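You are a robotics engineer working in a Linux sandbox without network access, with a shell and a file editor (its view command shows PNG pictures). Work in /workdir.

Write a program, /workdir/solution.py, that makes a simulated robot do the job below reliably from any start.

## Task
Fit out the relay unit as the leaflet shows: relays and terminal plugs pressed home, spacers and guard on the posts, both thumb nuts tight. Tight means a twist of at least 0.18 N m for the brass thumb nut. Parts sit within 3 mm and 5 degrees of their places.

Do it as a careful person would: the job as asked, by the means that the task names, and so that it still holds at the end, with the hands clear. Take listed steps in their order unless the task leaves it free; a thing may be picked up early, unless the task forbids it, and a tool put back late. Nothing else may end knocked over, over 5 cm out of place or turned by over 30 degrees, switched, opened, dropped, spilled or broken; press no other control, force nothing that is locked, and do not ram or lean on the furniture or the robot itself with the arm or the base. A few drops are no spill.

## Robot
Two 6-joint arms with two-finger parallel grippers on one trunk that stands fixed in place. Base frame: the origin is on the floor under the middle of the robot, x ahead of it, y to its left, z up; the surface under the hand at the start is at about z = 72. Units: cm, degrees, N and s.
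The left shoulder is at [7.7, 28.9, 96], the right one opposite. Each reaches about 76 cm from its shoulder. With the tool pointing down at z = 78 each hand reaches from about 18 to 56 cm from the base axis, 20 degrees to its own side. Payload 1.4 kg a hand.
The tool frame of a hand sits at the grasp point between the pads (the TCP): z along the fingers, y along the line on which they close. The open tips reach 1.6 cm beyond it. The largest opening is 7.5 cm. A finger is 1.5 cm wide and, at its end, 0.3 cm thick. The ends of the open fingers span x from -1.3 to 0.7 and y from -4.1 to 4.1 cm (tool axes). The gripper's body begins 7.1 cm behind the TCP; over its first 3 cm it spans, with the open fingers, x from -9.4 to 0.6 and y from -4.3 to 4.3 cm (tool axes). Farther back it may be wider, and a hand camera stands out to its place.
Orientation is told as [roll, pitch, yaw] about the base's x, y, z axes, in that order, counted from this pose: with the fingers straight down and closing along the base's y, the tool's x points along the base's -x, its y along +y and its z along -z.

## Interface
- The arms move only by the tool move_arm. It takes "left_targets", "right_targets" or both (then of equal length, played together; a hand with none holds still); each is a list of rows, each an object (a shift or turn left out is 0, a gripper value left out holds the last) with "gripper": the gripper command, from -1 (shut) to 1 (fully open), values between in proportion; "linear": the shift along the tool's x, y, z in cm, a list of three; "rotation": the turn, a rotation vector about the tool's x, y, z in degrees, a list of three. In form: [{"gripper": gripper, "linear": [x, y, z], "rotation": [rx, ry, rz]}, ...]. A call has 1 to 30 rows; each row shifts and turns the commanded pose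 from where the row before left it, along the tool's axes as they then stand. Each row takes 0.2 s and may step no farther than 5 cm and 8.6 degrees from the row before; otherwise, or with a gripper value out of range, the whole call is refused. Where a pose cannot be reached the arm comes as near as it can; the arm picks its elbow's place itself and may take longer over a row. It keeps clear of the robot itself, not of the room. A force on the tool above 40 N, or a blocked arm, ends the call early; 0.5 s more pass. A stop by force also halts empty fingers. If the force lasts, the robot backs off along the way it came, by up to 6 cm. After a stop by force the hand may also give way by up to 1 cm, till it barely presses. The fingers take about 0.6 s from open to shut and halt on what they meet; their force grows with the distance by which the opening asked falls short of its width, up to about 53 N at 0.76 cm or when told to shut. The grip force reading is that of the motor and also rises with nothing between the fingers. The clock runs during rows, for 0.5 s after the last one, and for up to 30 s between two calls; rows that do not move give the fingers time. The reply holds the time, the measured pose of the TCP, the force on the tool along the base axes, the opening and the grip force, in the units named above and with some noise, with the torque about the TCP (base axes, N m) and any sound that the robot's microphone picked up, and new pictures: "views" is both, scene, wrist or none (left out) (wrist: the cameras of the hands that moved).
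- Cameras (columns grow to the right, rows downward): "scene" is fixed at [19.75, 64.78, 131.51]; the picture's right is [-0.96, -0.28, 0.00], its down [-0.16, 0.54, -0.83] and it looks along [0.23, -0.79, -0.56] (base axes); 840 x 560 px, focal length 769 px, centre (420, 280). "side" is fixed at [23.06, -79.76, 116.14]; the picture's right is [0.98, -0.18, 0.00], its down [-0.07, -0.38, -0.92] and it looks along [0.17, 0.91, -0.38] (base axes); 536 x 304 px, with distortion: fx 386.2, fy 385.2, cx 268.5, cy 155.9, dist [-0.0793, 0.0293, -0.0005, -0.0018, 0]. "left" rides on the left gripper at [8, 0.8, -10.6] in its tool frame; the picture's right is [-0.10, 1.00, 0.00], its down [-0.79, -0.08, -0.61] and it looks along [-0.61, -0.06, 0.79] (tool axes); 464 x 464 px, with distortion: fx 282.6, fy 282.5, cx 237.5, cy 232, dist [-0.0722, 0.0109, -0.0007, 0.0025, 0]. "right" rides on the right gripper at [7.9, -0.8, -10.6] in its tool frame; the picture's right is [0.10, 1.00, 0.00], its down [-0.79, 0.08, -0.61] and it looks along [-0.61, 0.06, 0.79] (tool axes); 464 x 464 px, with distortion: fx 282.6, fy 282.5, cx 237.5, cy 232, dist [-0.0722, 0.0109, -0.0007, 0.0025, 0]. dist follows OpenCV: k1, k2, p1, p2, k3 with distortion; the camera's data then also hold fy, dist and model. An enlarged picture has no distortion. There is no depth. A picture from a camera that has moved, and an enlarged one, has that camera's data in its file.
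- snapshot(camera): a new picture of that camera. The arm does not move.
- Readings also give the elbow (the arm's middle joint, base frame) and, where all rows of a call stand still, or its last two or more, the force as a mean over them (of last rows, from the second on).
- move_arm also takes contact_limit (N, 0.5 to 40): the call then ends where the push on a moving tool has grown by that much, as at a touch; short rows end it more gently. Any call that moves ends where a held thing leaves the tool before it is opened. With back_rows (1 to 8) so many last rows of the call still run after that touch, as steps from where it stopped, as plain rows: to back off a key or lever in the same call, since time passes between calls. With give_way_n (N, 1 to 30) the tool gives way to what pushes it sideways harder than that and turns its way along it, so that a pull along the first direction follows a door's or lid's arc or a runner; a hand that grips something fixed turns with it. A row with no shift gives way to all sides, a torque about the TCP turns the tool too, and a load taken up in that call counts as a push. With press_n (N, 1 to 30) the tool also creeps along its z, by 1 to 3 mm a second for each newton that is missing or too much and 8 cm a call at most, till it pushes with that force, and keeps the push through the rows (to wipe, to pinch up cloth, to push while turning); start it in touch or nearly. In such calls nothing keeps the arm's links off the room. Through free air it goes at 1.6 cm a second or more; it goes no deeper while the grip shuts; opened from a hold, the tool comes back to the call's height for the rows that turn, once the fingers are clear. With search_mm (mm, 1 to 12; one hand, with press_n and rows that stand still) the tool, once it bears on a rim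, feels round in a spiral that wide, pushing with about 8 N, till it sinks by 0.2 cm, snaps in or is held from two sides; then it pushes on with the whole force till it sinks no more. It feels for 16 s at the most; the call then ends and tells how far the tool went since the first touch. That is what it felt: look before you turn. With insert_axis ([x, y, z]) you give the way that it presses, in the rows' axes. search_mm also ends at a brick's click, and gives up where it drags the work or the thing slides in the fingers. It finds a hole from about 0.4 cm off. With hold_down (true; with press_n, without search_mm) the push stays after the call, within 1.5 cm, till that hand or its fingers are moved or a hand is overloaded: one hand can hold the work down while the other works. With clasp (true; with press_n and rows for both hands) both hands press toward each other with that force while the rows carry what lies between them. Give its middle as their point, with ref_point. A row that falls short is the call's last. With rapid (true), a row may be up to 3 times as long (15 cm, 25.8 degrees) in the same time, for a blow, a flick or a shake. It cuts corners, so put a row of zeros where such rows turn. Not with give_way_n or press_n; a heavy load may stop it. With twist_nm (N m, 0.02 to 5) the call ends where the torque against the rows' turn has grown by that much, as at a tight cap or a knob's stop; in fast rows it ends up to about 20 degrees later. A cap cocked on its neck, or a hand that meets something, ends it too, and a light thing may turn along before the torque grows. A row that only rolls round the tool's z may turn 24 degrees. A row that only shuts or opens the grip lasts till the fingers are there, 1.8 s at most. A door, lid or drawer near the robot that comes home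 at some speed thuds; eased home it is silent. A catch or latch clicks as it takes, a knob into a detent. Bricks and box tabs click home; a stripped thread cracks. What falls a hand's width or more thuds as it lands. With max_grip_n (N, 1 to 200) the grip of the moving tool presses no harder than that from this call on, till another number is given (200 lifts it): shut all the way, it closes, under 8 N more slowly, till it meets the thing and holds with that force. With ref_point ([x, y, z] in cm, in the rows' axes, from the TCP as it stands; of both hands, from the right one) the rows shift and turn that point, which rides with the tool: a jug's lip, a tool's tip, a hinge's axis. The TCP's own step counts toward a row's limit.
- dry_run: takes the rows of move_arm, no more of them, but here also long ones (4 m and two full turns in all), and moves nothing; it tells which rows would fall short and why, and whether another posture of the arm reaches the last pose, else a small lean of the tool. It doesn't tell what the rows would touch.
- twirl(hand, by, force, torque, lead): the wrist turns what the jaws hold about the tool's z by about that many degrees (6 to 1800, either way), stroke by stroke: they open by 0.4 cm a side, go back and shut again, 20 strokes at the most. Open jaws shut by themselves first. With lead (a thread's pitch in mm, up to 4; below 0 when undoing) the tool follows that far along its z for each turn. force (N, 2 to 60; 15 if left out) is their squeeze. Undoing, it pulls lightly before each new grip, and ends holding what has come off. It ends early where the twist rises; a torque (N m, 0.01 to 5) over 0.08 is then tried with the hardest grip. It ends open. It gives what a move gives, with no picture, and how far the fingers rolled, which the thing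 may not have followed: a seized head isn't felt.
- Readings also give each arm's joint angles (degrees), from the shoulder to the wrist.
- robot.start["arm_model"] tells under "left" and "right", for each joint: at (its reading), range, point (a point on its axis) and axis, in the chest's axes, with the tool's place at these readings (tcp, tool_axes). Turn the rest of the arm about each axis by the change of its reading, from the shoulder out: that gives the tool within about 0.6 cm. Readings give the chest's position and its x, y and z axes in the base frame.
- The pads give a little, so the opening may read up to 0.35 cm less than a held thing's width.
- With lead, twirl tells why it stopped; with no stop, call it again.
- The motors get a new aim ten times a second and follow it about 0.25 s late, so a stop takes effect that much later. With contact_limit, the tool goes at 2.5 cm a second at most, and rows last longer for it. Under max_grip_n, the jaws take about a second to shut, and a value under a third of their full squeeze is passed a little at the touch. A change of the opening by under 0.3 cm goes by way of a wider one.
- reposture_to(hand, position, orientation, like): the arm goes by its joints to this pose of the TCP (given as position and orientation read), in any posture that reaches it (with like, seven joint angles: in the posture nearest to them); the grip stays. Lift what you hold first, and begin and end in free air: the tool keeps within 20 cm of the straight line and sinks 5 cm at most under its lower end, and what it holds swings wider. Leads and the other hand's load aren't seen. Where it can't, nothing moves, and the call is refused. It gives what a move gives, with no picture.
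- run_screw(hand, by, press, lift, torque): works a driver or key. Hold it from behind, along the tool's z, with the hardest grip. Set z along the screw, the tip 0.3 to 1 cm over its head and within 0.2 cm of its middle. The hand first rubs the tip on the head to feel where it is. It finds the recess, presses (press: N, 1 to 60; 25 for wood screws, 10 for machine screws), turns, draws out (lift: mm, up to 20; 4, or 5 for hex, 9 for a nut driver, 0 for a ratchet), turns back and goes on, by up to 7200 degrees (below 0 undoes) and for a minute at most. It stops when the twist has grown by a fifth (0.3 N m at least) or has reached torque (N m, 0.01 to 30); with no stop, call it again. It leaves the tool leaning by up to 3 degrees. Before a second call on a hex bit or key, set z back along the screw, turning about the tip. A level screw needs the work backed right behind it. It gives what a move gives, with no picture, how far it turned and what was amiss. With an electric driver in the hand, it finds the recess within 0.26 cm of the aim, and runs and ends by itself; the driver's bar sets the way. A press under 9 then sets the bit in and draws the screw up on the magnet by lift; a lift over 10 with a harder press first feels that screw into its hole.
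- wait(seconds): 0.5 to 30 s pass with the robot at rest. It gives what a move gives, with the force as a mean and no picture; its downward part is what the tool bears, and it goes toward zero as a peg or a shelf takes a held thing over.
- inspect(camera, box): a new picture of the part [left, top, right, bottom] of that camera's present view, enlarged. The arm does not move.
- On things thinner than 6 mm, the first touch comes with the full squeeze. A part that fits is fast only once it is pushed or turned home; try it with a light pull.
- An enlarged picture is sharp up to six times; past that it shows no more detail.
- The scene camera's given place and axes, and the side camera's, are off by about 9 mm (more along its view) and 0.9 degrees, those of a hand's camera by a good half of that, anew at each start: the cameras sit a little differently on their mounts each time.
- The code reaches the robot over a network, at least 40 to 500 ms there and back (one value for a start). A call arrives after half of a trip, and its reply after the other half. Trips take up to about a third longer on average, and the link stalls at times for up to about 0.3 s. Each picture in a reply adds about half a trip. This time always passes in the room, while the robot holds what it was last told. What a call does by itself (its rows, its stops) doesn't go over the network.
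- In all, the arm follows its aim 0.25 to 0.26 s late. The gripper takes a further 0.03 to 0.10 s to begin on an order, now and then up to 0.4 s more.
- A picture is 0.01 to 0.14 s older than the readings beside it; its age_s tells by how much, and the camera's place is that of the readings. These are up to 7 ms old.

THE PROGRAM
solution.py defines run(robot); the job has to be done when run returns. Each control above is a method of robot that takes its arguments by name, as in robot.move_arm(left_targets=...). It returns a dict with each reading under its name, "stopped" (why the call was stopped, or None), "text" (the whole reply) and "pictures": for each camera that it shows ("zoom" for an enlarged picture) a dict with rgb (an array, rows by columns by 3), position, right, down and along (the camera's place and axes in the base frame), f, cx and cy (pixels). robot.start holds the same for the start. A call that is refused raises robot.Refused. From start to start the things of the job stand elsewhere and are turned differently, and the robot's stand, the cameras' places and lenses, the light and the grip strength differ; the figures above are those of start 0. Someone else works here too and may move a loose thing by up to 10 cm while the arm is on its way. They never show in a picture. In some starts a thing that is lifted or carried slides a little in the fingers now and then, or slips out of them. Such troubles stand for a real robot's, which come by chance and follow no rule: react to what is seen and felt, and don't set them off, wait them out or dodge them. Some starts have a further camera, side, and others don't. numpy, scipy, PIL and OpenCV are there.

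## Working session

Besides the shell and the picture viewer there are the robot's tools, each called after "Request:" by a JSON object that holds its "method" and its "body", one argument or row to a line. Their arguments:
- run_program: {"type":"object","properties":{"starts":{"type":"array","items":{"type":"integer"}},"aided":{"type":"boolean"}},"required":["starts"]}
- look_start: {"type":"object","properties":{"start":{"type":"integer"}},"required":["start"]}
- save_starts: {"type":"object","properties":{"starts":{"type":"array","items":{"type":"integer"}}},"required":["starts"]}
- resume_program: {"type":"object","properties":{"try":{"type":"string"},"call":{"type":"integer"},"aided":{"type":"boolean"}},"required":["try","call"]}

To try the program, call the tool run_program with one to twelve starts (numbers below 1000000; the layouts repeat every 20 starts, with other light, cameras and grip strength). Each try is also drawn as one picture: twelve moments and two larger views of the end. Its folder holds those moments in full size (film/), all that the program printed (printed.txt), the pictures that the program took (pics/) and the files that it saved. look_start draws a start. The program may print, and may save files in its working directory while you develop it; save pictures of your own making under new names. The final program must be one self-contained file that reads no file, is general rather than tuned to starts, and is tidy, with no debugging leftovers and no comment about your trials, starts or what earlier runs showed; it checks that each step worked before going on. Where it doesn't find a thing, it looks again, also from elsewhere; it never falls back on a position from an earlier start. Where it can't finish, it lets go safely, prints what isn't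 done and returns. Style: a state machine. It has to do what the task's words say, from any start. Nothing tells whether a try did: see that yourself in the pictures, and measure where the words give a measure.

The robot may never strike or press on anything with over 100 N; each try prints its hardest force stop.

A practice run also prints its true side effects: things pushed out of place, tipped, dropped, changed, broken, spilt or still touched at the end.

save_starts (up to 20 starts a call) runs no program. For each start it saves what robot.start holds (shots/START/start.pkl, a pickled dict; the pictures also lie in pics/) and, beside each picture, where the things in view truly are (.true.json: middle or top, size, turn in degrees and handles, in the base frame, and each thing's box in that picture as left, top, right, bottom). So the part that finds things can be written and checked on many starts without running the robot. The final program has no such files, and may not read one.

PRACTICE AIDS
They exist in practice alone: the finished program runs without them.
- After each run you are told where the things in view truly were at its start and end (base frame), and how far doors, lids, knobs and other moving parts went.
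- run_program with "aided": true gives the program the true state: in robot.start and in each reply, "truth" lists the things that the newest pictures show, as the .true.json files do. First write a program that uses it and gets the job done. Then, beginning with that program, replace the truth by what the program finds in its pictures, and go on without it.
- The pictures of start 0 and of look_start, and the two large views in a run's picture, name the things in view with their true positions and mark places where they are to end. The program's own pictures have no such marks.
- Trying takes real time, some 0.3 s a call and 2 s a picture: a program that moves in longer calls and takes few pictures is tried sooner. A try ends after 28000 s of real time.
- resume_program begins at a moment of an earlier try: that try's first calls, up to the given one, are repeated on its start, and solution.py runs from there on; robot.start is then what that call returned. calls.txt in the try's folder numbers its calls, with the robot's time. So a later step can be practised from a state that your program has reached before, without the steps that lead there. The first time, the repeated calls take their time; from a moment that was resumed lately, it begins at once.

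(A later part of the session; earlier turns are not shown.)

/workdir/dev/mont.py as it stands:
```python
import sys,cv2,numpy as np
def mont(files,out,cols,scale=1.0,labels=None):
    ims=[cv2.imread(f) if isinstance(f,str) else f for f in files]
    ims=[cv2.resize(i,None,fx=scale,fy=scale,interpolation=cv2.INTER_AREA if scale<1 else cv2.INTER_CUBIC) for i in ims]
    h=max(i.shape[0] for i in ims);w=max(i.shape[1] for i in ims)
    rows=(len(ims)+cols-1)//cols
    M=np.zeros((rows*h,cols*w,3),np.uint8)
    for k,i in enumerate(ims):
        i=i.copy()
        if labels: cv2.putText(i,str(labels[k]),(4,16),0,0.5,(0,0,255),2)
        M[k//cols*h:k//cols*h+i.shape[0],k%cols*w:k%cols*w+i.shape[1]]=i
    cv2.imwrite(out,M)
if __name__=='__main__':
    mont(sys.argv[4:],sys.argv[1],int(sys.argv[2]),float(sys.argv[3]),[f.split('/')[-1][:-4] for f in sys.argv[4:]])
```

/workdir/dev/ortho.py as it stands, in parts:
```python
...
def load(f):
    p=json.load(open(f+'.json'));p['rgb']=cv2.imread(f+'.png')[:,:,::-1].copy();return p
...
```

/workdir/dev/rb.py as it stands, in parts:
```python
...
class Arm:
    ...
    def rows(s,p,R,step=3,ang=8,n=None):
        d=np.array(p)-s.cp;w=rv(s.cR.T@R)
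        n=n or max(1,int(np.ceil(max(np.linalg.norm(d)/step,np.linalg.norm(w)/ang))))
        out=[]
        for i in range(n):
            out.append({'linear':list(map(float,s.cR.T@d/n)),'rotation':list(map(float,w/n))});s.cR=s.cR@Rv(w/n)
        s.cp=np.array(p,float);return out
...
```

View /workdir/start0/pics/000_scene.png

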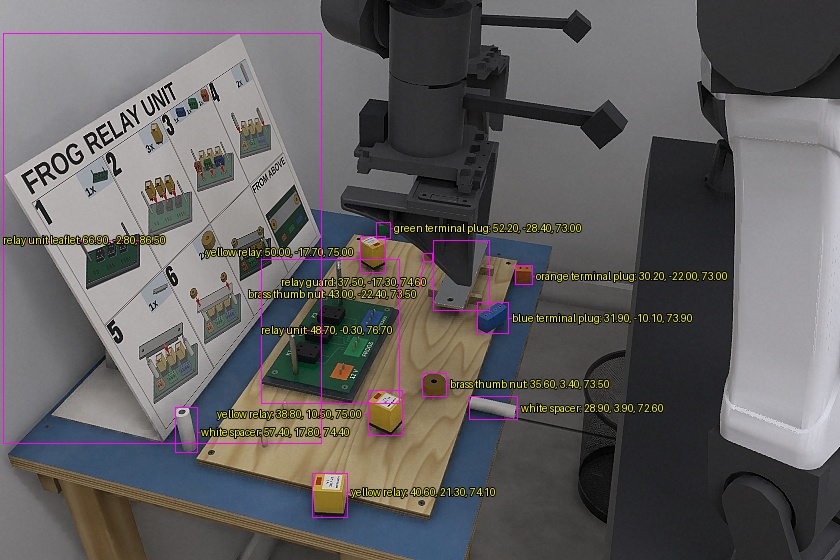

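```bash
cd /workdir; python3 dev/mont.py view/a.png 2 1.5 start0/pics/000_left.png start0/pics/000_right.png; cat shots/0/pics/*scene.true.json | head -c 3000; echo; cat start0/pics/000_right.json; python3 -c "
import pickle
s=pickle.load(open('shots/0/start.pkl','rb'))
print(s.keys()); print(s['arm_model']); print(s['text'])
"; cat dev/cal3b.py dev/mf.py
```

```text
{"time_s": 0.0, "things": [{"name": "white spacer", "centre": [57.4, 17.8, 74.4], "size": [1.4, 1.4, 4.9], "yaw": -32.0, "tilt": 0, "foot_top_z": [72.0, 76.9], "box": [175, 407, 197, 452]}, {"name": "white spacer", "centre": [28.9, 3.9, 72.6], "size": [1.4, 1.4, 4.9], "yaw": 88.0, "tilt": 90, "foot_top_z": [71.7, 73.6], "box": [469, 396, 517, 419]}, {"name": "relay guard", "centre": [37.5, -17.3, 74.6], "size": [16.0, 3.8, 1.1], "yaw": -89.0, "tilt": 0, "foot_top_z": [74.1, 75.2], "box": [433, 240, 489, 310]}, {"name": "yellow relay", "centre": [38.8, 10.5, 75.0], "size": [2.1, 2.7, 4.2], "yaw": 74.0, "tilt": 0, "foot_top_z": [72.9, 77.1], "box": [368, 390, 402, 435]}, {"name": "yellow relay", "centre": [40.6, 21.3, 74.1], "size": [2.1, 2.7, 4.2], "yaw": 103.0, "tilt": 0, "foot_top_z": [72.0, 76.2], "box": [312, 473, 347, 517]}, {"name": "yellow relay", "centre": [50.0, -17.7, 75.0], "size": [2.1, 2.7, 4.2], "yaw": -121.0, "tilt": 0, "foot_top_z": [72.9, 77.1], "box": [360, 236, 385, 272]}, {"name": "orange terminal plug", "centre": [30.2, -22.0, 73.0], "size": [2.1, 1.5, 2.0], "yaw": 13.0, "tilt": 0, "foot_top_z": [72.0, 74.0], "box": [515, 265, 532, 284]}, {"name": "green terminal plug", "centre": [52.2, -28.4, 73.0], "size": [2.9, 1.5, 2.0], "yaw": -61.0, "tilt": 0, "foot_top_z": [72.0, 74.0], "box": [376, 222, 390, 238]}, {"name": "blue terminal plug", "centre": [31.9, -10.1, 73.9], "size": [3.8, 1.5, 2.0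], "yaw": 63.0, "tilt": 0, "foot_top_z": [72.9, 74.9], "box": [477, 302, 508, 333]}, {"name": "brass thumb nut", "centre": [35.6, 3.4, 73.5], "size": [2.6, 2.6, 1.3], "yaw": -18.0, "tilt": 0, "foot_top_z": [72.9, 74.2], "box": [422, 373, 446, 396]}, {"name": "brass thumb nut", "centre": [43.0, -22.4, 73.5], "size": [2.6, 2.6, 1.3], "yaw": 68.0, "tilt": 0, "foot_top_z": [72.9, 74.2], "box": [423, 253, 432, 261]}, {"name": "relay unit", "centre": [48.7, -0.3, 76.7], "size": [17.0, 10.6, 7.7], "yaw": -90.0, "tilt": 0, "foot_top_z": [72.9, 80.6], "box": [261, 259, 399, 403]}, {"name": "relay unit leaflet", "centre": [66.9, -2.8, 86.5], "size": [42.0, 13.6, 29.0], "yaw": -90.0, "tilt": 0, "foot_top_z": [72.0, 101.0], "box": [3, 33, 321, 443]}]}
{"position": [27.3, -18.79, 105.33], "right": [-0.0984, 0.9951, 0.006], "down": [0.7884, 0.0743, 0.6106], "along": [0.6072, 0.0649, -0.7919], "f": 282.6, "cx": 237.5, "cy": 232.0, "fy": 282.5, "dist": [-0.0722, 0.0109, -0.0007, 0.0025, 0], "model": "radial", "age_s": 0.047}dict_keys(['stopped', 'text', 'clock', 'left_position', 'left_orientation', 'left_ft_force', 'left_torque', 'left_gripper_width', 'left_finger_force', 'left_joint angles', 'left_elbow', 'right_position', 'right_orientation', 'right_ft_force', 'right_torque', 'right_gripper_width', 'right_finger_force', 'right_joint angles', 'right_elbow', 'chest position', 'chest axes', 'pictures', 'arm_model'])
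{'left': {'at': [31.81, 17.12, 0.0, 86.56, 77.39, 89.67, 31.43], 'range': [[-148.0, 173.0], [-88.0, 118.0], [0.0, 0.0], [2.0, 175.0], [-88.0, 88.0], [2.0, 178.0], [-118.0, 118.0]], 'point': [[6.0, 30.0, -4.09], [7.7, 28.94, 0.0], [7.7, 28.94, 0.0], [14.3, 24.85, 25.23], [35.74, 11.55, 25.27], [38.98, 9.55, 17.79], [35.56, 11.65, 14.34]], 'axis': [[0.0, 0.0, -1.0], [0.527, 0.8498, 0.0], [0.0, 0.0, 0.0], [0.527, 0.8498, 0.0], [0.527, 0.8498, 0.0], [0.8497, -0.527, -0.0187], [0.0189, -0.005, 0.9998]], 'slides': [False, False, False, False, False, False, False], 'tcp': [30.91, 11.74, 1.32], 'tool_axes': [[-0.9998, 0.0064, 0.0189], [0.0065, 1.0, 0.0049], [-0.0189, 0.005, -0.9998]]}, 'right': {'at': [19.7, 18.98, 0.0, 89.99, 71.03, 89.68, 19.67], 'range': [[-148.0, 173.0], [-88.0, 118.0], [0.0, 0.0], [2.0, 175.0], [-88.0, 88.0], [2.0, 178.0], [-118.0, 118.0]], 'point': [[6.0, -30.0, -4.09], [7.88, -29.32, 0.0], [7.88, -29.32, 0.0], [15.97, -26.43, 24.96], [39.62, -17.96, 22.67], [43.34, -16.63, 15.27], [39.61, -17.95, 11.74]], 'axis': [[0.0, 0.0, 1.0], [-0.3371, 0.9415, 0.0], [0.0, 0.0, 0.0], [-0.3371, 0.9415, 0.0], [-0.3371, 0.9415, 0.0], [-0.9415, -0.3371, 0.0001], [-0.002, 0.0052, -1.0]], 'slides': [False, False, False, False, False, False, False], 'tcp': [35.18, -17.88, -1.35], 'tool_axes': [[-1.0, -0.0005, 0.002], [-0.0005, 1.0, 0.0052], [-0.002, 0.0052, -1.0]]}}
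clock: 0.0
left_position: [30.9, 11.75, 97.31]
left_orientation: [0.3, 1.1, -0.4]
left_ft_force: [-0.4, 0.8, -0.3]
left_torque: [0.0, 0.02, 0.02]
left_gripper_width: 7.5
left_finger_force: 0.0
left_joint angles: [31.8, 17.1, 0.0, 86.6, 77.4, 89.7, 31.4]
left_elbow: [14.29, 24.79, 121.2]
right_position: [35.17, -17.88, 94.66]
right_orientation: [0.3, 0.1, 0.0]
right_ft_force: [0.1, -0.1, -0.4]
right_torque: [0.0, 0.0, 0.0]
right_gripper_width: 7.5
right_finger_force: 0.0
right_joint angles: [19.7, 19.0, 0.0, 90.0, 71.0, 89.7, 19.7]
right_elbow: [16.0, -26.4, 121.0]
chest position: [-0.02, 0.0, 96.0]
chest axes: [[1.0, -0.0004, 0.0], [0.0004, 1.0, 0.0], [0.0, 0.0, 1.0]]
from ef import *
from kin import Kin
st=pickle.load(open('../shots/19/start.pkl','rb'));out=pickle.load(open('arm19.pkl','rb'))
for side in('right','left'):
 K=Kin(st,side);O=[o for o in out if o['side']==side]
 C=inv(O[0]['tool'])@O[0]['Tr']
 print('fk-tool',np.std([untwist(inv(pose(*K.fk(o['q'])[::-1]))@o['tool']) for o in O],0),'fk-cam',np.std([untwist(inv(pose(*K.fk(o['q'])[::-1]))@o['Tr']) for o in O],0))
 for src in('cam','tool'):
  for name in ('offs+sag+base','sag+base+lash','sag+base+flex','sag+base+flex+lash'):
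    A=[];y=[];prev=O[0]['q']
    for o in O:
        Tr=o['Tr'] if src=='cam' else o['tool']@C
        p,R,P,Ax=K.fk(o['q'],True);c=o['tool'][:3,3]
        E=o['Tt']@inv(Tr);y.append(np.r_[app(E,c)-c,rv(E)])
        J=np.r_[np.cross(Ax,c-P).T*np.pi/180,Ax.T]
        Rc=Tr[:3,:3];Jc=np.c_[np.r_[Rc,np.zeros((3,3))],np.r_[np.cross(Rc.T,c-Tr[:3,3]).T*np.pi/180,Rc]]
        coms=[P[0],(P[1]+P[2])/2,(P[2]+P[3])/2,P[4],P[5],p+R@[-3,0,-9]];ms=[0,1.5,1,0.45,0.4,0.7]
        tau=np.array([sum(np.cross(coms[k]-P[i],[0,0,-9.81*ms[k]])@Ax[i] for k in range(i,6))/100 for i in range(6)])
        B=[J*2,Jc*[.5,.5,.5,.6,.6,.6]]
        if 'sag' in name: B.append((J*tau)[:,1:]*1)
        if 'base' in name: B.append(np.c_[np.r_[np.eye(3),np.zeros((3,3))]*.3,np.r_[np.cross(np.eye(3),c-P[0]).T*np.pi/180,np.eye(3)]*.5])
        if 'lash' in name: B.append(J*np.sign(o['q']-prev)*.3)
        if 'flex' in name: B+=[J*np.sin(np.radians(o['q']))*.5,J*np.cos(np.radians(o['q']))*.5]
        prev=o['q'];A.append(np.concatenate(B,1))
    w=np.tile([30,30,30,10,10,10],len(O));A=np.concatenate(A)*w[:,None];y=np.concatenate(y)*w
    x=np.linalg.solve(A.T@A+np.eye(A.shape[1]),A.T@y);r=((y-A@x)/w).reshape(-1,6)
    print(side,src,name,r.std(0));
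    if src=='tool':print('   ',x.round(2))
from ef import *
from rb import rpy
def mount(l):
    s=l['side'];r=l['r'];return inv(pose(rpy(r[s+'_orientation']),r[s+'_position']))@View(l['pic']).T
```

View /workdir/view/a.png

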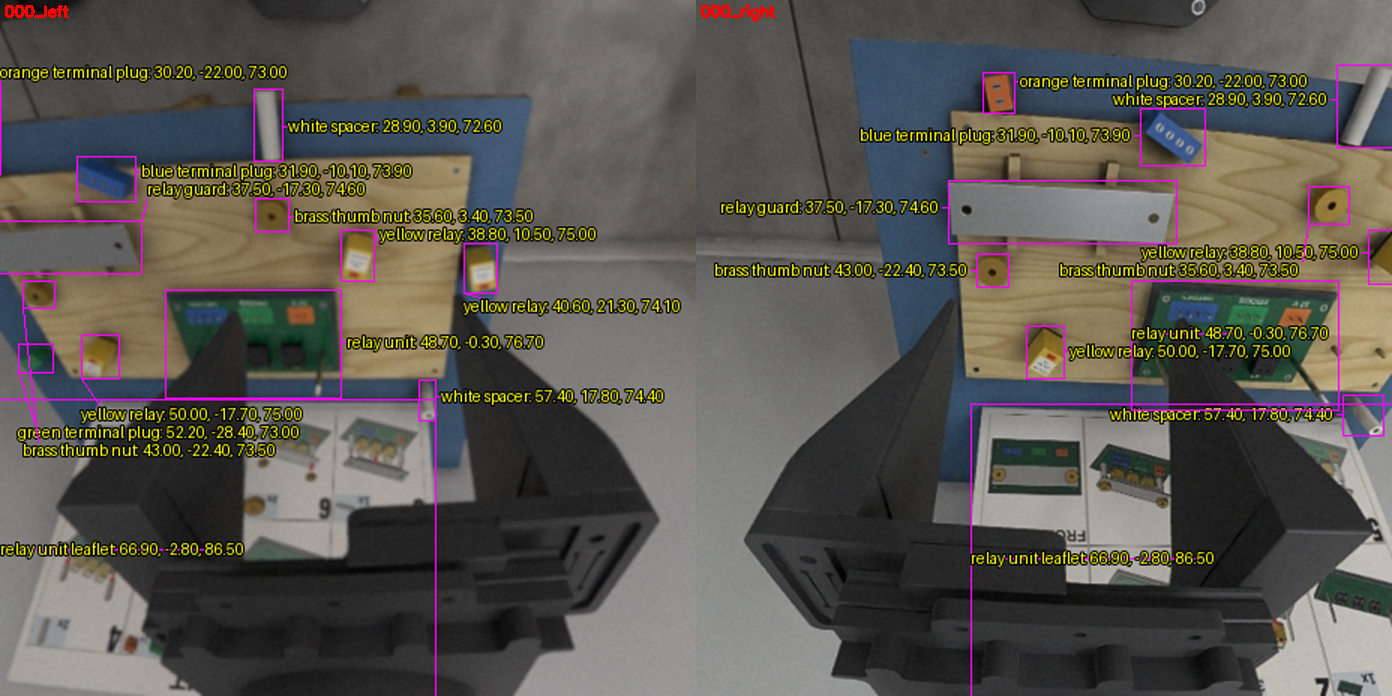

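```bash
mkdir -p /workdir/src && cd /workdir/src && cat > a_geometry.py <<'EOF'
import cv2
import numpy as np
from scipy.spatial import ConvexHull
from scipy.spatial.transform import Rotation

cv2.setNumThreads(1)

# ------------------------------------------------------------------ geometry
# Lengths are in cm and angles in degrees. A pose is a 4 x 4 matrix; most helpers take stacks of them.

EX, EY, EZ = np.eye(3)
RAD = np.pi / 180
POINTING_DOWN = np.diag([-1.0, 1.0, -1.0])


def norm(v):
    return np.linalg.norm(v, axis=-1)


def unit(v):
    v = np.asarray(v, float)
    return v / np.maximum(norm(v), 1e-12)[..., None]


def rotation(vector):
    vector = np.asarray(vector, float)
    return Rotation.from_rotvec(vector.reshape(-1, 3) * RAD).as_matrix().reshape(vector.shape[:-1] + (3, 3))


def rotation_vector(T):
    R = T[..., :3, :3]
    return Rotation.from_matrix(R.reshape(-1, 3, 3)).as_rotvec().reshape(R.shape[:-1]) / RAD


def pose(R=np.eye(3), p=(0.0, 0.0, 0.0)):
    R, p = np.asarray(R, float), np.asarray(p, float)
    T = np.zeros(np.broadcast_shapes(R.shape[:-2], p.shape[:-1]) + (4, 4))
    T[..., :3, :3], T[..., :3, 3], T[..., 3, 3] = R, p, 1
    return T


def shift(x=0.0, y=0.0, z=0.0):
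    return pose(p=(x, y, z))


def turn(axis, angle):
    return pose(rotation(np.multiply.outer(angle, axis)))


def inverse(T):
    R = np.swapaxes(T[..., :3, :3], -1, -2)
    return pose(R, -(R @ T[..., :3, 3:])[..., 0])


def apply(T, points):
    moved = np.asarray(points) @ np.swapaxes(T[..., :3, :3], -1, -2)
    return moved + (T[..., None, :3, 3] if T.ndim > 2 else T[:3, 3])


def twist(x):
    x = np.asarray(x, float)
    return pose(rotation(x[..., 3:]), x[..., :3])


def untwist(T):
    return np.concatenate([T[..., :3, 3], rotation_vector(T)], -1)


def gap(A, B):
    """Distance and angle between two poses."""
    x = untwist(inverse(A) @ B)
    return norm(x[..., :3]), norm(x[..., 3:])


def between(A, B, count):
    """Poses along the straight way from A to B, without A."""
    return A @ twist(np.outer(np.arange(1, count + 1) / count, untwist(inverse(A) @ B)))


def angle_between(a, b):
    return np.arccos(np.clip((unit(a) * unit(b)).sum(-1), -1, 1)) / RAD


def swing(a, b):
    """The smallest rotation that takes direction a to direction b."""
    return rotation(unit(np.cross(a, b)) * angle_between(a, b)[..., None])


def tool_pose(position, yaw=0.0, lean=0.0):
    """A tool that points down, leans toward its camera and is turned about the vertical."""
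    return pose(rotation(EZ * yaw) @ rotation(-EY * lean) @ POINTING_DOWN, position)
EOF
cat > d_kin.py <<'EOF'


# ---------------------------------------------------------------- kinematics

class Kinematics:
    """Closed-form kinematics in the joints azimuth, shoulder, elbow, wrist pitch, wrist yaw and roll."""

    MASSES = (1.5, 1.0, 0.45, 0.4, 0.7)

    def __init__(self, start, side):
        model = start['arm_model'][side]
        real = [0, 1, 3, 4, 5, 6]
        chest = np.array(start['chest position'])
        points, axes = np.array(model['point'])[real] + chest, unit(np.array(model['axis'])[real])
        tool = pose(Rotation.from_matrix(np.array(model['tool_axes']).T).as_matrix(), model['tcp'] + chest)
        wrist = points[5] + axes[5] * ((points[4] - points[5]) @ axes[5])
        self.base = np.r_[points[0, :2], points[1, 2]]
        self.offset = norm(points[1] - self.base)
        self.links = norm(np.diff([points[1], points[2], points[3], wrist], axis=0))
        self.wrist = apply(inverse(tool), wrist)
        signs = np.array([axes[0, 2], -1, 1, 1, 1, 1])
        limits = (np.array(model['range'])[real] - np.array(model['at'])[real, None]) * signs[:, None]
        limits = np.sort(limits, axis=1) + self.joints(tool)[:, None]
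        limits[2, 0] = 0
        limits[4:] = np.outer(np.ptp(limits[4:], axis=1) / 2, (-1, 1))
        self.low, self.high = limits.T

    def joints(self, T):
        """Joint angles for tool poses; the elbow angle is negative where a pose is too far."""
        upper, fore, hand = self.links
        R = T[..., :3, :3]
        wrist = T[..., :3, 3] + R @ self.wrist - self.base
        azimuth = np.arctan2(wrist[..., 1], wrist[..., 0])
        c, s = np.cos(azimuth)[..., None], np.sin(azimuth)[..., None]
        out, across, up = c * R[..., 0, :] + s * R[..., 1, :], c * R[..., 1, :] - s * R[..., 0, :], R[..., 2, :]
        pitch = np.arctan2(out[..., 2], -up[..., 2])
        ahead = np.cos(pitch)[..., None] * out + np.sin(pitch)[..., None] * up
        r = norm(wrist[..., :2]) - self.offset - hand * np.sin(pitch)
        h = wrist[..., 2] + hand * np.cos(pitch)
        cosine = (r * r + h * h - upper ** 2 - fore ** 2) / (2 * upper * fore)
        elbow = np.where(cosine < 1, np.arccos(np.clip(cosine, -1, 1)), 1 - cosine)
        shoulder = np.arctan2(h, r) + np.arctan2(fore * np.sin(elbow), upper + fore * np.cos(elbow))
        return np.stack([azimuth, shoulder, elbow, shoulder - elbow - pitch, np.arcsin(np.clip(across[..., 2], -1, 1)),
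                         np.arctan2(ahead[..., 1], -ahead[..., 0])], -1) / RAD

    def chain(self, q):
        """The tool pose, and a point and the axis of each joint."""
        azimuth, shoulder, elbow, wrist, yaw, roll = np.moveaxis(np.asarray(q) * RAD, -1, 0)[..., None]
        out, across = np.cos(azimuth) * EX + np.sin(azimuth) * EY, np.cos(azimuth) * EY - np.sin(azimuth) * EX
        pitch = shoulder - elbow - wrist
        along, ahead = np.sin(pitch) * out - np.cos(pitch) * EZ, np.cos(pitch) * out + np.sin(pitch) * EZ
        p1 = self.base + self.offset * out
        p2 = p1 + self.links[0] * (np.cos(shoulder) * out + np.sin(shoulder) * EZ)
        p3 = p2 + self.links[1] * (np.cos(shoulder - elbow) * out + np.sin(shoulder - elbow) * EZ)
        p4 = p3 + self.links[2] * along
        z, side = np.cos(yaw) * along + np.sin(yaw) * across, np.cos(yaw) * across - np.sin(yaw) * along
        R = np.stack([np.sin(roll) * side - np.cos(roll) * ahead, np.cos(roll) * side + np.sin(roll) * ahead, z], -1)
        points = np.stack([self.base + 0 * out, p1, p2, p3, p4, p4], -2)
        axes = np.stack([EZ + 0 * out, -across, across, across, ahead, z], -2)
        return pose(R, p4 - R @ self.wrist), points, axes

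    def tool(self, q):
        return self.chain(q)[0]

    def jacobian(self, q):
        """Shift and turn of the tool, in base axes, for a degree of each joint."""
        T, points, axes = self.chain(q)
        return np.r_[np.cross(axes, T[:3, 3] - points).T * RAD, axes.T]

    def load(self, q):
        """Torque of the arm's own weight on each joint (N m)."""
        T, points, axes = self.chain(q)
        hand = T[..., :3, 3] + T[..., :3, :3] @ (-3, 0, -9)
        ends = np.concatenate([points[..., 1:, :], hand[..., None, :]], -2)
        centres = (ends[..., :-1, :] + ends[..., 1:, :]) / 2
        centres[..., -1, :] = hand
        borne = np.triu(np.ones((6, 6)))[:, 1:] * self.MASSES
        lever = borne @ centres - borne.sum(1)[:, None] * points
        return (np.cross(lever, -0.0981 * EZ) * axes).sum(-1)

    def room(self, q):
        """How far the nearest joint is from its limit."""
        return np.minimum(q - self.low, self.high - q).min(-1)
EOF
cd /workdir; cat src/a_geometry.py src/d_kin.py > dev/core0.py; cat > dev/t1.py <<'EOF'
from core0 import *
import pickle
np.set_printoptions(precision=2,suppress=True,linewidth=200)
st=pickle.load(open('../shots/19/start.pkl','rb'));log=pickle.load(open('../runs/004_start19/log.pkl','rb'))
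for side in('left','right'):
    K=Kinematics(st,side);print(K.base,K.offset,K.links,K.wrist,K.low,K.high)
    Ts=[];Q=[]
    for l in log:
        if l['kind']=='move' and l['side']==side:
            r=l['r'];Ts.append(pose(Rotation.from_euler('xyz',r[side+'_orientation'],degrees=True).as_matrix()@POINTING_DOWN,r[side+'_position']));Q.append(np.array(r[side+'_joint angles'])[[0,1,3,4,5,6]])
    Ts=np.array(Ts);Q=np.array(Q);q=K.joints(Ts);print(np.abs(K.tool(q)-Ts).max())
    for i in range(6):
        a=np.polyfit(Q[:,i],q[:,i],1);print(i,a,np.std(np.polyval(a,Q[:,i])-q[:,i]).round(3))
    J=K.jacobian(q[3]);T=K.tool(q[3])
    for i in range(6):
        T2=K.tool(q[3]+np.eye(6)[i]*1e-3);print(np.abs(np.r_[T2[:3,3]-T[:3,3],rotation_vector(T2@inverse(T))]/1e-3-J[:,i]).max().round(4),end=' ')
    print(K.load(q[:3]))
for i in range(20):
    s=pickle.load(open(f'../shots/{i}/start.pkl','rb'));print(s['chest position'],s['chest axes'][0],s['left_position'],s['right_position'],s['left_orientation'])
EOF
cd dev; python3 t1.py
```

```text
[ 6.01 30.01 95.99] 1.9981241202688091 [26.4  25.22  7.4 ] [ -4.4    0.   -16.62] [-173.01  -28.02    0.   -164.24  -88.   -118.  ] [147.99 177.98 161.22  11.76  88.   118.  ]
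2.842170943040401e-14
0 [-1.    0.02] 0.034
1 [-1.   90.02] 0.057
2 [  1.   -13.79] 0.098
3 [  1.   -76.27] 0.07
4 [  1.   -90.03] 0.034
5 [-1.  0.] 0.038
0.0 0.0 0.0 0.0 0.0 0.0 [[  0.    -7.47   4.98  -0.09   0.05   0.  ]
 [  0.    -4.93   4.95  -0.1   -0.03  -0.  ]
 [  0.   -11.72   5.13   0.06   0.09   0.  ]]
[  6.01 -29.99  95.99] 2.0002499843769534 [26.4  25.22  7.4 ] [ -4.4   -0.   -16.63] [-148.01  -28.01    0.   -164.23  -88.   -118.  ] [172.99 177.99 161.22  11.77  88.   118.  ]
2.842170943040401e-14
0 [ 1.   -0.01] 0.026
1 [-1.   90.02] 0.063
2 [  1.   -13.72] 0.115
3 [  1.   -76.16] 0.083
4 [-1.   90.06] 0.037
5 [ 1. -0.] 0.047
0.0 0.0 0.0 0.0 0.0 0.0 [[  0.   -11.56   5.06   0.1   -0.17   0.  ]
 [  0.   -12.16   5.01  -0.06  -0.1    0.  ]
 [  0.    -9.85   4.89   0.1   -0.11  -0.01]]
[-0.02, 0.0, 96.0] [1.0, -0.0004, 0.0] [30.9, 11.75, 97.31] [35.17, -17.88, 94.66] [0.3, 1.1, -0.4]
[-0.0, 0.0, 95.99] [1.0, -0.0004, 0.0] [26.44, 6.63, 97.94] [37.37, -24.14, 94.6] [-0.3, 0.1, -0.2]
[0.01, -0.01, 95.99] [1.0, -0.0004, 0.0] [31.94, 9.44, 94.7] [36.29, -15.62, 94.62] [-0.1, 0.2, -0.2]
[0.03, -0.01, 96.01] [1.0, -0.0004, 0.0] [30.3, 39.42, 99.09] [28.87, -26.83, 103.11] [0.6, 0.0, 0.1]
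[-0.01, -0.0, 96.0] [1.0, -0.0004, 0.0] [30.31, 14.05, 99.54] [32.55, -52.6, 94.74] [-0.2, 0.2, 0.0]
[0.01, -0.01, 96.0] [1.0, -0.0004, 0.0] [35.51, 24.58, 94.53] [31.41, -11.06, 94.66] [0.4, 1.3, 0.0]
[-0.0, 0.01, 96.01] [1.0, -0.0004, 0.0] [34.29, 50.6, 94.63] [38.2, -20.62, 94.58] [1.2, -0.1, 0.1]
[0.01, 0.01, 96.0] [1.0, -0.0004, 0.0] [32.15, 8.79, 94.74] [32.24, -22.79, 98.0] [-0.2, 0.1, -0.2]
[-0.01, -0.01, 96.01] [1.0, -0.0004, 0.0] [27.88, 43.96, 101.27] [33.13, -21.33, 94.66] [1.0, -0.2, 0.3]
[0.02, -0.0, 96.01] [1.0, -0.0004, 0.0] [26.85, 46.01, 101.18] [31.22, -11.59, 96.84] [1.0, -0.2, 0.2]
[0.01, 0.0, 96.02] [1.0, -0.0004, 0.0] [27.83, 18.48, 101.31] [26.64, -6.43, 97.85] [0.1, -0.1, -0.1]
[0.01, -0.0, 96.01] [1.0, -0.0004, 0.0] [29.24, 16.29, 100.11] [31.63, -10.9, 98.87] [0.0, -0.2, -0.1]
[0.02, 0.01, 95.98] [1.0, 0.0, 0.0] [31.73, 10.13, 98.23] [35.78, -23.26, 97.74] [-0.3, 0.1, -0.2]
[-0.0, 0.01, 95.99] [1.0, -0.0004, 0.0] [35.65, 48.11, 94.64] [32.09, -23.02, 98.64] [0.9, -0.2, 0.0]
[-0.02, -0.01, 96.0] [1.0, -0.0004, 0.0] [32.12, 8.98, 94.69] [33.95, -28.21, 94.7] [-0.3, 0.1, -0.2]
[-0.0, 0.01, 96.0] [1.0, -0.0004, 0.0] [27.25, 2.8, 94.75] [37.2, -29.79, 94.63] [-0.1, -0.5, -0.2]
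[-0.01, -0.01, 96.0] [1.0, -0.0004, 0.0] [26.66, 6.43, 99.08] [32.89, -21.8, 94.69] [0.2, -0.2, 0.0]
[-0.0, -0.01, 95.99] [1.0, -0.0004, 0.0] [27.01, 4.32, 99.67] [33.57, -20.65, 94.64] [0.0, -0.3, -0.3]
[-0.0, -0.02, 95.99] [1.0, -0.0004, 0.0] [26.84, 4.85, 94.81] [31.44, -23.83, 98.04] [-0.5, -0.1, -0.1]
[0.01, 0.01, 95.99] [1.0, -0.0004, 0.0] [31.18, 11.62, 99.08] [31.5, -10.92, 96.94] [-0.2, 0.2, -0.2]
```

```bash
cd /workdir; cat > solution.py <<'EOF'
import sys,pickle; sys.path.insert(0,'/workdir/dev')
from core0 import *
def run(robot):
    log=[]
    rng=np.random.default_rng(int(abs(robot.start['left_position'][1])*100))
    def read(r,side): return pose(Rotation.from_euler('xyz',r[side+'_orientation'],degrees=True).as_matrix()@POINTING_DOWN,r[side+'_position'])
    cmd={s:read(robot.start,s) for s in('left','right')};K={s:Kinematics(robot.start,s) for s in cmd}
    def go(side,q,n=None,still=0,tag=''):
        k=K[side];q0=k.joints(cmd[side]);n=n or max(1,int(np.ceil(np.abs(q-q0).max()/3.2)));rows=[]
        for T in k.tool(q0+np.outer(np.arange(1,n+1)/n,q-q0)):
            x=untwist(inverse(cmd[side])@T);rows.append(dict(linear=x[:3].tolist(),rotation=x[3:].tolist()));cmd[side]=T
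        rows+=[{}]*still
        for i in range(0,len(rows),30): r=robot.move_arm(**{side+'_targets':rows[i:i+30]})
        if r['stopped'] or 'reach' in r['text']: print(r['text'][:200])
        log.append(dict(side=side,cmd=q,q=k.joints(read(r,side)),load=k.load(q),tag=tag,F=r[side+'_ft_force'],Tq=r[side+'_torque'],clock=r['clock']))
    for side,oth,sg in(('right','left',-1),('left','right',1)):
        go(oth,K[oth].joints(tool_pose((28,-sg*38,98),0,0)))
        for i,(p,yaw,lean) in enumerate((((32,sg*15,88),20,0),((44,sg*5,88),0,20),((50,0,87),-30,30))):
            q0=K[side].joints(tool_pose(p,yaw,lean));go(side,q0,tag='far');print(q0)
            q=q0.copy()
            for it in range(36):
                if it%6==0: s=rng.choice([-1,1],6);q=q+s*rng.uniform(1.5,3,6)*[.7,1,1,1.5,1.5,1.5];q=np.clip(q,q0-4,q0+4)
                else: q=q+s*rng.choice([0.03,0.1,0.3,0.6],6)*(1 if it%6<4 else -2)
                go(side,q,tag=i)
            go(side,q,still=4,tag=i)
    pickle.dump(log,open('log.pkl','wb'))
EOF
```

```text
(no output)
```

Request:
{"method": "run_program", "body": {
  "starts": [19,7]
}}

```text
start 19: the program ran to its end; ended at 230 s after 230 calls; force stops 0; side effects: none; picture: runs/006_start19/film.png
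truly, at the start (base frame, cm): white spacer middle [36.2, 15.4, 75.3], turned -13.0 degrees; white spacer middle [51.4, 10.2, 74.4], turned 104.0 degrees; relay guard middle [32.3, -13.9, 74.6], turned -91.0 degrees; yellow relay middle [30.6, 22.7, 73.3], turned -6.0 degrees; yellow relay middle [33.9, 10.2, 75.0], turned 63.0 degrees; yellow relay middle [50.0, 21.5, 74.1], turned -9.0 degrees; orange terminal plug middle [43.7, 13.5, 73.9], turned -153.0 degrees; green terminal plug middle [45.8, -26.2, 73.6], turned -102.0 degrees; blue terminal plug middle [34.1, -2.2, 73.9], turned 14.0 degrees; brass thumb nut middle [39.9, -25.1, 73.5], turned 137.0 degrees; brass thumb nut middle [43.4, -18.7, 73.5], turned -5.0 degrees; relay unit middle [43.7, -0.3, 76.7], turned -90.0 degrees; relay unit leaflet middle [60.8, 0.3, 86.5], turned -90.0 degrees
truly, at the end (base frame, cm): white spacer middle [36.2, 15.4, 75.3], turned -13.0 degrees; white spacer middle [51.4, 10.2, 74.4], turned 104.0 degrees; relay guard middle [32.3, -13.9, 74.6], turned -91.0 degrees; yellow relay middle [30.6, 22.7, 73.3], turned -6.0 degrees; yellow relay middle [33.9, 10.2, 75.0], turned 63.0 degrees; yellow relay middle [50.0, 21.5, 74.1], turned -9.0 degrees; orange terminal plug middle [43.7, 13.5, 73.9], turned -153.0 degrees; green terminal plug middle [45.8, -26.2, 73.6], turned -102.0 degrees; blue terminal plug middle [34.1, -2.2, 73.9], turned 14.0 degrees; brass thumb nut middle [39.9, -25.1, 73.5], turned 137.0 degrees; brass thumb nut middle [43.4, -18.7, 73.5], turned -5.0 degrees; relay unit leaflet middle [60.8, 0.3, 86.5], turned -90.0 degrees; relay unit middle [43.7, -0.3, 76.7], turned -90.0 degrees
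[ 28.69956466  70.67099848  91.25551528 -20.5845168    0.
   8.69956466]
[ 34.43987655  54.35971176  66.30500107 -28.6536566  -11.15281624
  32.79700521]
[ 38.80462387  30.45497859  27.09043382  -8.42610648 -27.78638913
  65.87851931]
[-24.14985774  73.37862685  94.91468357 -21.53605671   0.
 -44.14985774]
[-34.4654432   54.33644445  66.28472626 -28.65181975  11.16016563
 -32.82196443]
[-34.6981554   45.99074712  57.34284946 -41.26867199   2.34710256
  -4.07100091]

start 7: the program ran to its end; ended at 261 s after 230 calls; force stops 0; side effects: none; picture: runs/006_start7/film.png
truly, at the start (base frame, cm): white spacer middle [51.7, -19.9, 74.4], turned -43.0 degrees; white spacer middle [43.4, -19.0, 75.3], turned -143.0 degrees; relay guard middle [32.5, -19.0, 74.6], turned -103.0 degrees; yellow relay middle [47.5, 13.4, 75.0], turned 108.0 degrees; yellow relay middle [34.9, 5.3, 75.0], turned 174.0 degrees; yellow relay middle [38.2, 18.1, 73.3], turned 23.0 degrees; orange terminal plug middle [33.3, -6.0, 73.9], turned 136.0 degrees; green terminal plug middle [24.3, -4.1, 72.7], turned 117.0 degrees; blue terminal plug middle [42.5, 8.1, 73.9], turned -174.0 degrees; brass thumb nut middle [37.9, -33.4, 72.6], turned -78.0 degrees; brass thumb nut middle [52.3, -7.4, 72.6], turned 0.0 degrees; relay unit middle [43.7, -5.3, 76.7], turned -90.0 degrees; relay unit leaflet middle [61.9, -7.8, 86.5], turned -90.0 degrees
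truly, at the end (base frame, cm): white spacer middle [51.7, -19.9, 74.4], turned -43.0 degrees; white spacer middle [43.4, -19.0, 75.3], turned -143.0 degrees; relay guard middle [32.5, -19.0, 74.6], turned -103.0 degrees; yellow relay middle [47.5, 13.4, 75.0], turned 108.0 degrees; yellow relay middle [34.9, 5.3, 75.0], turned 174.0 degrees; yellow relay middle [38.2, 18.1, 73.3], turned 23.0 degrees; orange terminal plug middle [33.3, -6.0, 73.9], turned 136.0 degrees; green terminal plug middle [24.3, -4.1, 72.7], turned 117.0 degrees; blue terminal plug middle [42.5, 8.1, 73.9], turned -174.0 degrees; brass thumb nut middle [37.9, -33.4, 72.6], turned -78.0 degrees; brass thumb nut middle [52.3, -7.4, 72.6], turned 0.0 degrees; relay unit leaflet middle [61.9, -7.8, 86.5], turned -90.0 degrees; relay unit middle [43.7, -5.3, 76.7], turned -90.0 degrees
[ 28.70766741  70.6959912   91.31518301 -20.61919181   0.
   8.70766741]
[ 34.44814854  54.38909284  66.38159976 -28.69931205 -11.15519434
  32.80508053]
[ 38.8119362   30.52121623  27.24900282  -8.51466584 -27.78788307
  65.88661043]
[-24.16643026  73.37300554  94.94280565 -21.56980011   0.
 -44.16643026]
[-34.47964919  54.34002338  66.32868986 -28.68951956  11.1642484
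 -32.83583345]
[-34.70833698  46.00715589  57.41011235 -41.31916401   2.35218047
  -4.07983326]
```

```bash
cd /workdir/dev; cat > t2.py <<'EOF'
import pickle,numpy as np
np.set_printoptions(precision=2,suppress=True,linewidth=220)
log=pickle.load(open('../runs/006_start19/log.pkl','rb'))
L=[l for l in log if l['side']=='right' and l['tag']==1]
for a,b in list(zip(L,L[1:]))[:24]:
    print(b['cmd']-a['cmd'],b['q']-a['q'],b['q']-b['cmd'],b['F'])
for st in(19,7):
  log=pickle.load(open(f'../runs/006_start{st}/log.pkl','rb'))
  for side in('right','left'):
    for t in range(3):
        L=[l for l in log if l['side']==side and l['tag']==t]
        dq=np.diff([l['q'] for l in L],axis=0);e=np.array([l['q']-l['cmd'] for l in L])[1:]
        up=np.array([np.median(e[dq[:,i]>0.25,i]) for i in range(6)]);dn=np.array([np.median(e[dq[:,i]<-0.25,i]) for i in range(6)])
        sd=np.array([np.std(e[dq[:,i]>0.25,i]) for i in range(6)])
        print(st,side,t,'band',(dn-up)/2,'bias',(dn+up)/2,'sd',sd,'load',L[0]['load'])
EOF
python3 t2.py
```

```text
[-0.1   0.6  -0.03  0.1   0.1  -0.03] [ 0.11  0.89  0.2  -0.14  0.02  0.05] [ 0.3  -0.35  0.   -0.18 -0.23  0.25] [-3.8, -2.8, -1.9]
[-0.1  0.1 -0.1  0.1  0.1 -0.1] [-0.14  0.06 -0.13  0.19  0.01 -0.04] [ 0.25 -0.39 -0.03 -0.09 -0.32  0.31] [-0.1, -0.5, -1.2]
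[-0.3   0.1  -0.03  0.3   0.03 -0.6 ] [-0.15  0.05 -0.02  0.24 -0.03 -0.48] [ 0.41 -0.44 -0.02 -0.15 -0.39  0.43] [0.9, 1.5, 0.1]
[ 0.06 -0.6   0.6  -0.06 -0.2   1.2 ] [-0.12  0.    1.23 -0.52  0.13  0.77] [ 0.23  0.17  0.61 -0.61 -0.05 -0.01] [-6.9, -4.9, -1.6]
[ 0.6  -0.06  0.2  -1.2  -0.2   0.2 ] [ 0.39 -0.21 -0.72 -0.2  -0.22  0.23] [ 0.02  0.01 -0.32  0.39 -0.07  0.03] [-4.0, -3.5, -1.9]
[-1.81  1.76 -2.25 -4.26 -2.88  2.73] [-1.32  1.18 -1.54 -5.12 -2.65  2.7 ] [ 0.51 -0.57  0.4  -0.48  0.16 -0.  ] [8.0, 5.6, 0.8]
[-0.6  0.3 -0.3 -0.6 -0.1  0.3] [-0.89 -0.   -0.82 -0.06 -0.07  0.28] [ 0.21 -0.87 -0.12  0.06  0.19 -0.02] [-0.7, -0.9, -1.5]
[-0.3   0.1  -0.03 -0.03 -0.3   0.3 ] [-0.17  0.14 -0.02 -0.21 -0.43  0.15] [ 0.35 -0.84 -0.11 -0.12  0.06 -0.17] [0.9, 1.3, 0.8]
[-0.03  0.03 -0.6  -0.1  -0.3   0.1 ] [-0.18  0.39 -0.28 -0.14  0.07 -0.04] [ 0.2  -0.48  0.21 -0.16  0.42 -0.31] [-8.4, -4.1, -3.3]
[ 0.06 -0.06  0.6   1.2   0.6  -0.6 ] [-0.02  0.05 -0.23  1.45  0.16 -0.  ] [ 0.12 -0.37 -0.62  0.09 -0.02  0.29] [7.9, 6.5, 2.4]
[ 0.06 -0.06  0.2   0.6   0.6  -0.06] [ 0.17  0.05  0.7   0.52  0.34 -0.11] [ 0.23 -0.26 -0.11  0.   -0.27  0.24] [-1.8, -0.3, -0.3]
[-0.33 -1.76  0.11 -2.61  2.93 -2.44] [-0.16 -0.95  0.53 -3.11  2.93 -2.44] [ 0.4   0.55  0.31 -0.49 -0.27  0.24] [-4.1, -2.8, -0.1]
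[-0.6  -0.03 -0.3  -0.6   0.03 -0.3 ] [-0.89 -0.76 -0.77 -0.01  0.19 -0.52] [ 0.11 -0.18 -0.16  0.1  -0.11  0.02] [-5.4, -3.0, -2.2]
[-0.3 -0.3 -0.1 -0.6  0.3 -0.6] [-0.37 -0.07 -0.12 -0.5   0.46 -0.44] [ 0.05  0.05 -0.18  0.2   0.05  0.18] [-2.6, -1.6, -0.4]
[-0.03 -0.03 -0.6  -0.3   0.03 -0.6 ] [-0.06  0.02 -0.25 -0.49  0.1  -0.7 ] [0.02 0.1  0.17 0.01 0.12 0.08] [-3.7, -2.2, -0.8]
[ 0.6  0.2  0.6  0.2 -0.6  0.6] [ 0.4  -0.05  0.06  0.37 -0.48  0.18] [-0.18 -0.15 -0.37  0.18  0.25 -0.33] [2.3, 1.0, 0.2]
[ 0.2   0.6   0.06  0.6  -0.6   1.2 ] [ 0.34  0.03 -0.05  0.5  -0.49  1.27] [-0.04 -0.71 -0.49  0.08  0.35 -0.26] [2.8, 1.2, -0.8]
[ 0.13 -1.7   0.34  3.72  1.12  3.46] [ 0.29 -0.65  0.71  3.54  0.58  3.68] [ 0.12  0.34 -0.12 -0.1  -0.19 -0.05] [-7.2, -6.0, -2.1]
[-0.03 -0.03 -0.3   0.03  0.03  0.3 ] [-0.26 -0.27 -0.16  0.17  0.25  0.22] [-0.11  0.1   0.03  0.04  0.04 -0.13] [-8.0, -4.5, -1.1]
[-0.03 -0.03 -0.1   0.1   0.3   0.6 ] [ 0.12  0.09  0.09 -0.01  0.24  0.5 ] [ 0.04  0.21  0.21 -0.07 -0.03 -0.23] [-1.2, -1.8, -1.3]
[-0.1  -0.1  -0.03  0.1   0.1   0.03] [-0.03 -0.02  0.01 -0.04  0.01 -0.03] [ 0.11  0.29  0.25 -0.2  -0.11 -0.29] [-1.7, -1.5, -0.2]
[ 0.06  0.6   1.2  -1.2  -1.2  -0.06] [-0.09  0.07  1.16 -1.29 -0.87  0.35] [-0.04 -0.24  0.21 -0.29  0.21  0.12] [4.8, 3.3, -1.3]
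[ 1.2   0.2   0.6  -0.6  -0.6  -0.06] [ 1.13 -0.1  -0.1  -0.   -0.33 -0.09] [-0.12 -0.54 -0.48  0.31  0.48  0.09] [1.7, 1.3, 0.6]
[-1.1   1.81  2.95 -1.45  1.37  1.48] [-0.79  1.78  3.08 -1.66  0.88  1.11] [ 0.19 -0.57 -0.35  0.09 -0.   -0.28] [5.9, 3.9, 0.3]
19 right 0 band [0.08 0.31 0.11 0.17 0.2  0.16] bias [ 0.02 -0.06 -0.   -0.16  0.01 -0.04] sd [0.2  0.15 0.21 0.2  0.1  0.12] load [ 0.   -7.68  4.47 -0.13 -0.04 -0.  ]
19 right 1 band [ 0.1   0.41  0.09 -0.04  0.19  0.11] bias [ 0.11 -0.07 -0.03  0.05  0.02  0.07] sd [0.12 0.15 0.37 0.17 0.13 0.15] load [  0.   -10.15   5.42   0.4    0.02  -0.  ]
19 right 2 band [ 0.08  0.11 -0.13  0.02  0.22  0.23] bias [ 0.16 -0.33 -0.39  0.36  0.05  0.07] sd [0.05 0.36 0.82 0.49 0.11 0.1 ] load [  0.   -12.65   5.43   0.36   0.14  -0.01]
19 left 0 band [0.1  0.15 0.3  0.01 0.2  0.2 ] bias [ 0.09 -0.08  0.09 -0.03 -0.04  0.08] sd [0.1  0.16 0.21 0.15 0.17 0.15] load [ 0.   -7.29  4.51 -0.06  0.04 -0.  ]
19 left 1 band [0.13 0.38 0.13 0.03 0.11 0.09] bias [-0.03 -0.1   0.09  0.02  0.   -0.  ] sd [0.14 0.24 0.2  0.21 0.11 0.18] load [ 0.   -9.89  5.25  0.28 -0.08 -0.01]
19 left 2 band [ 0.06  0.3  -0.07  0.05  0.18  0.17] bias [-0.   -0.19 -0.13  0.03 -0.04  0.02] sd [0.15 0.29 0.29 0.35 0.16 0.12] load [  0.   -11.86   5.68   0.71   0.01   0.  ]
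7 right 0 band [0.12 0.27 0.14 0.05 0.13 0.16] bias [ 0.03 -0.17 -0.12  0.09  0.07  0.02] sd [0.08 0.2  0.21 0.16 0.13 0.14] load [ 0.   -7.83  4.79  0.02 -0.04 -0.01]
7 right 1 band [ 0.12  0.32  0.03 -0.01  0.25  0.15] bias [ 0.06 -0.07 -0.02 -0.02 -0.07 -0.  ] sd [0.08 0.23 0.21 0.18 0.14 0.13] load [  0.   -10.66   5.42   0.45   0.06  -0.  ]
7 right 2 band [ 0.13  0.21 -0.07  0.04  0.15  0.13] bias [ 0.03 -0.11 -0.04 -0.14  0.03  0.  ] sd [0.05 0.14 0.46 0.31 0.14 0.17] load [  0.   -12.6    5.43   0.36   0.13  -0.01]
7 left 0 band [0.1  0.29 0.12 0.11 0.12 0.19] bias [ 0.07  0.06  0.06  0.05 -0.03  0.06] sd [0.08 0.16 0.13 0.07 0.12 0.1 ] load [ 0.   -7.04  4.32 -0.27  0.1  -0.  ]
7 left 1 band [ 0.12  0.31  0.07 -0.    0.2   0.2 ] bias [-0.01 -0.06 -0.08  0.21 -0.1  -0.01] sd [0.09 0.11 0.29 0.22 0.17 0.15] load [  0.   -10.1    5.44   0.4   -0.02   0.01]
7 left 2 band [0.16 0.27 0.16 0.07 0.1  0.1 ] bias [-0.   -0.03 -0.06  0.22  0.02  0.  ] sd [0.05 0.2  0.27 0.29 0.13 0.08] load [  0.   -11.77   5.53   0.57  -0.04  -0.01]
```

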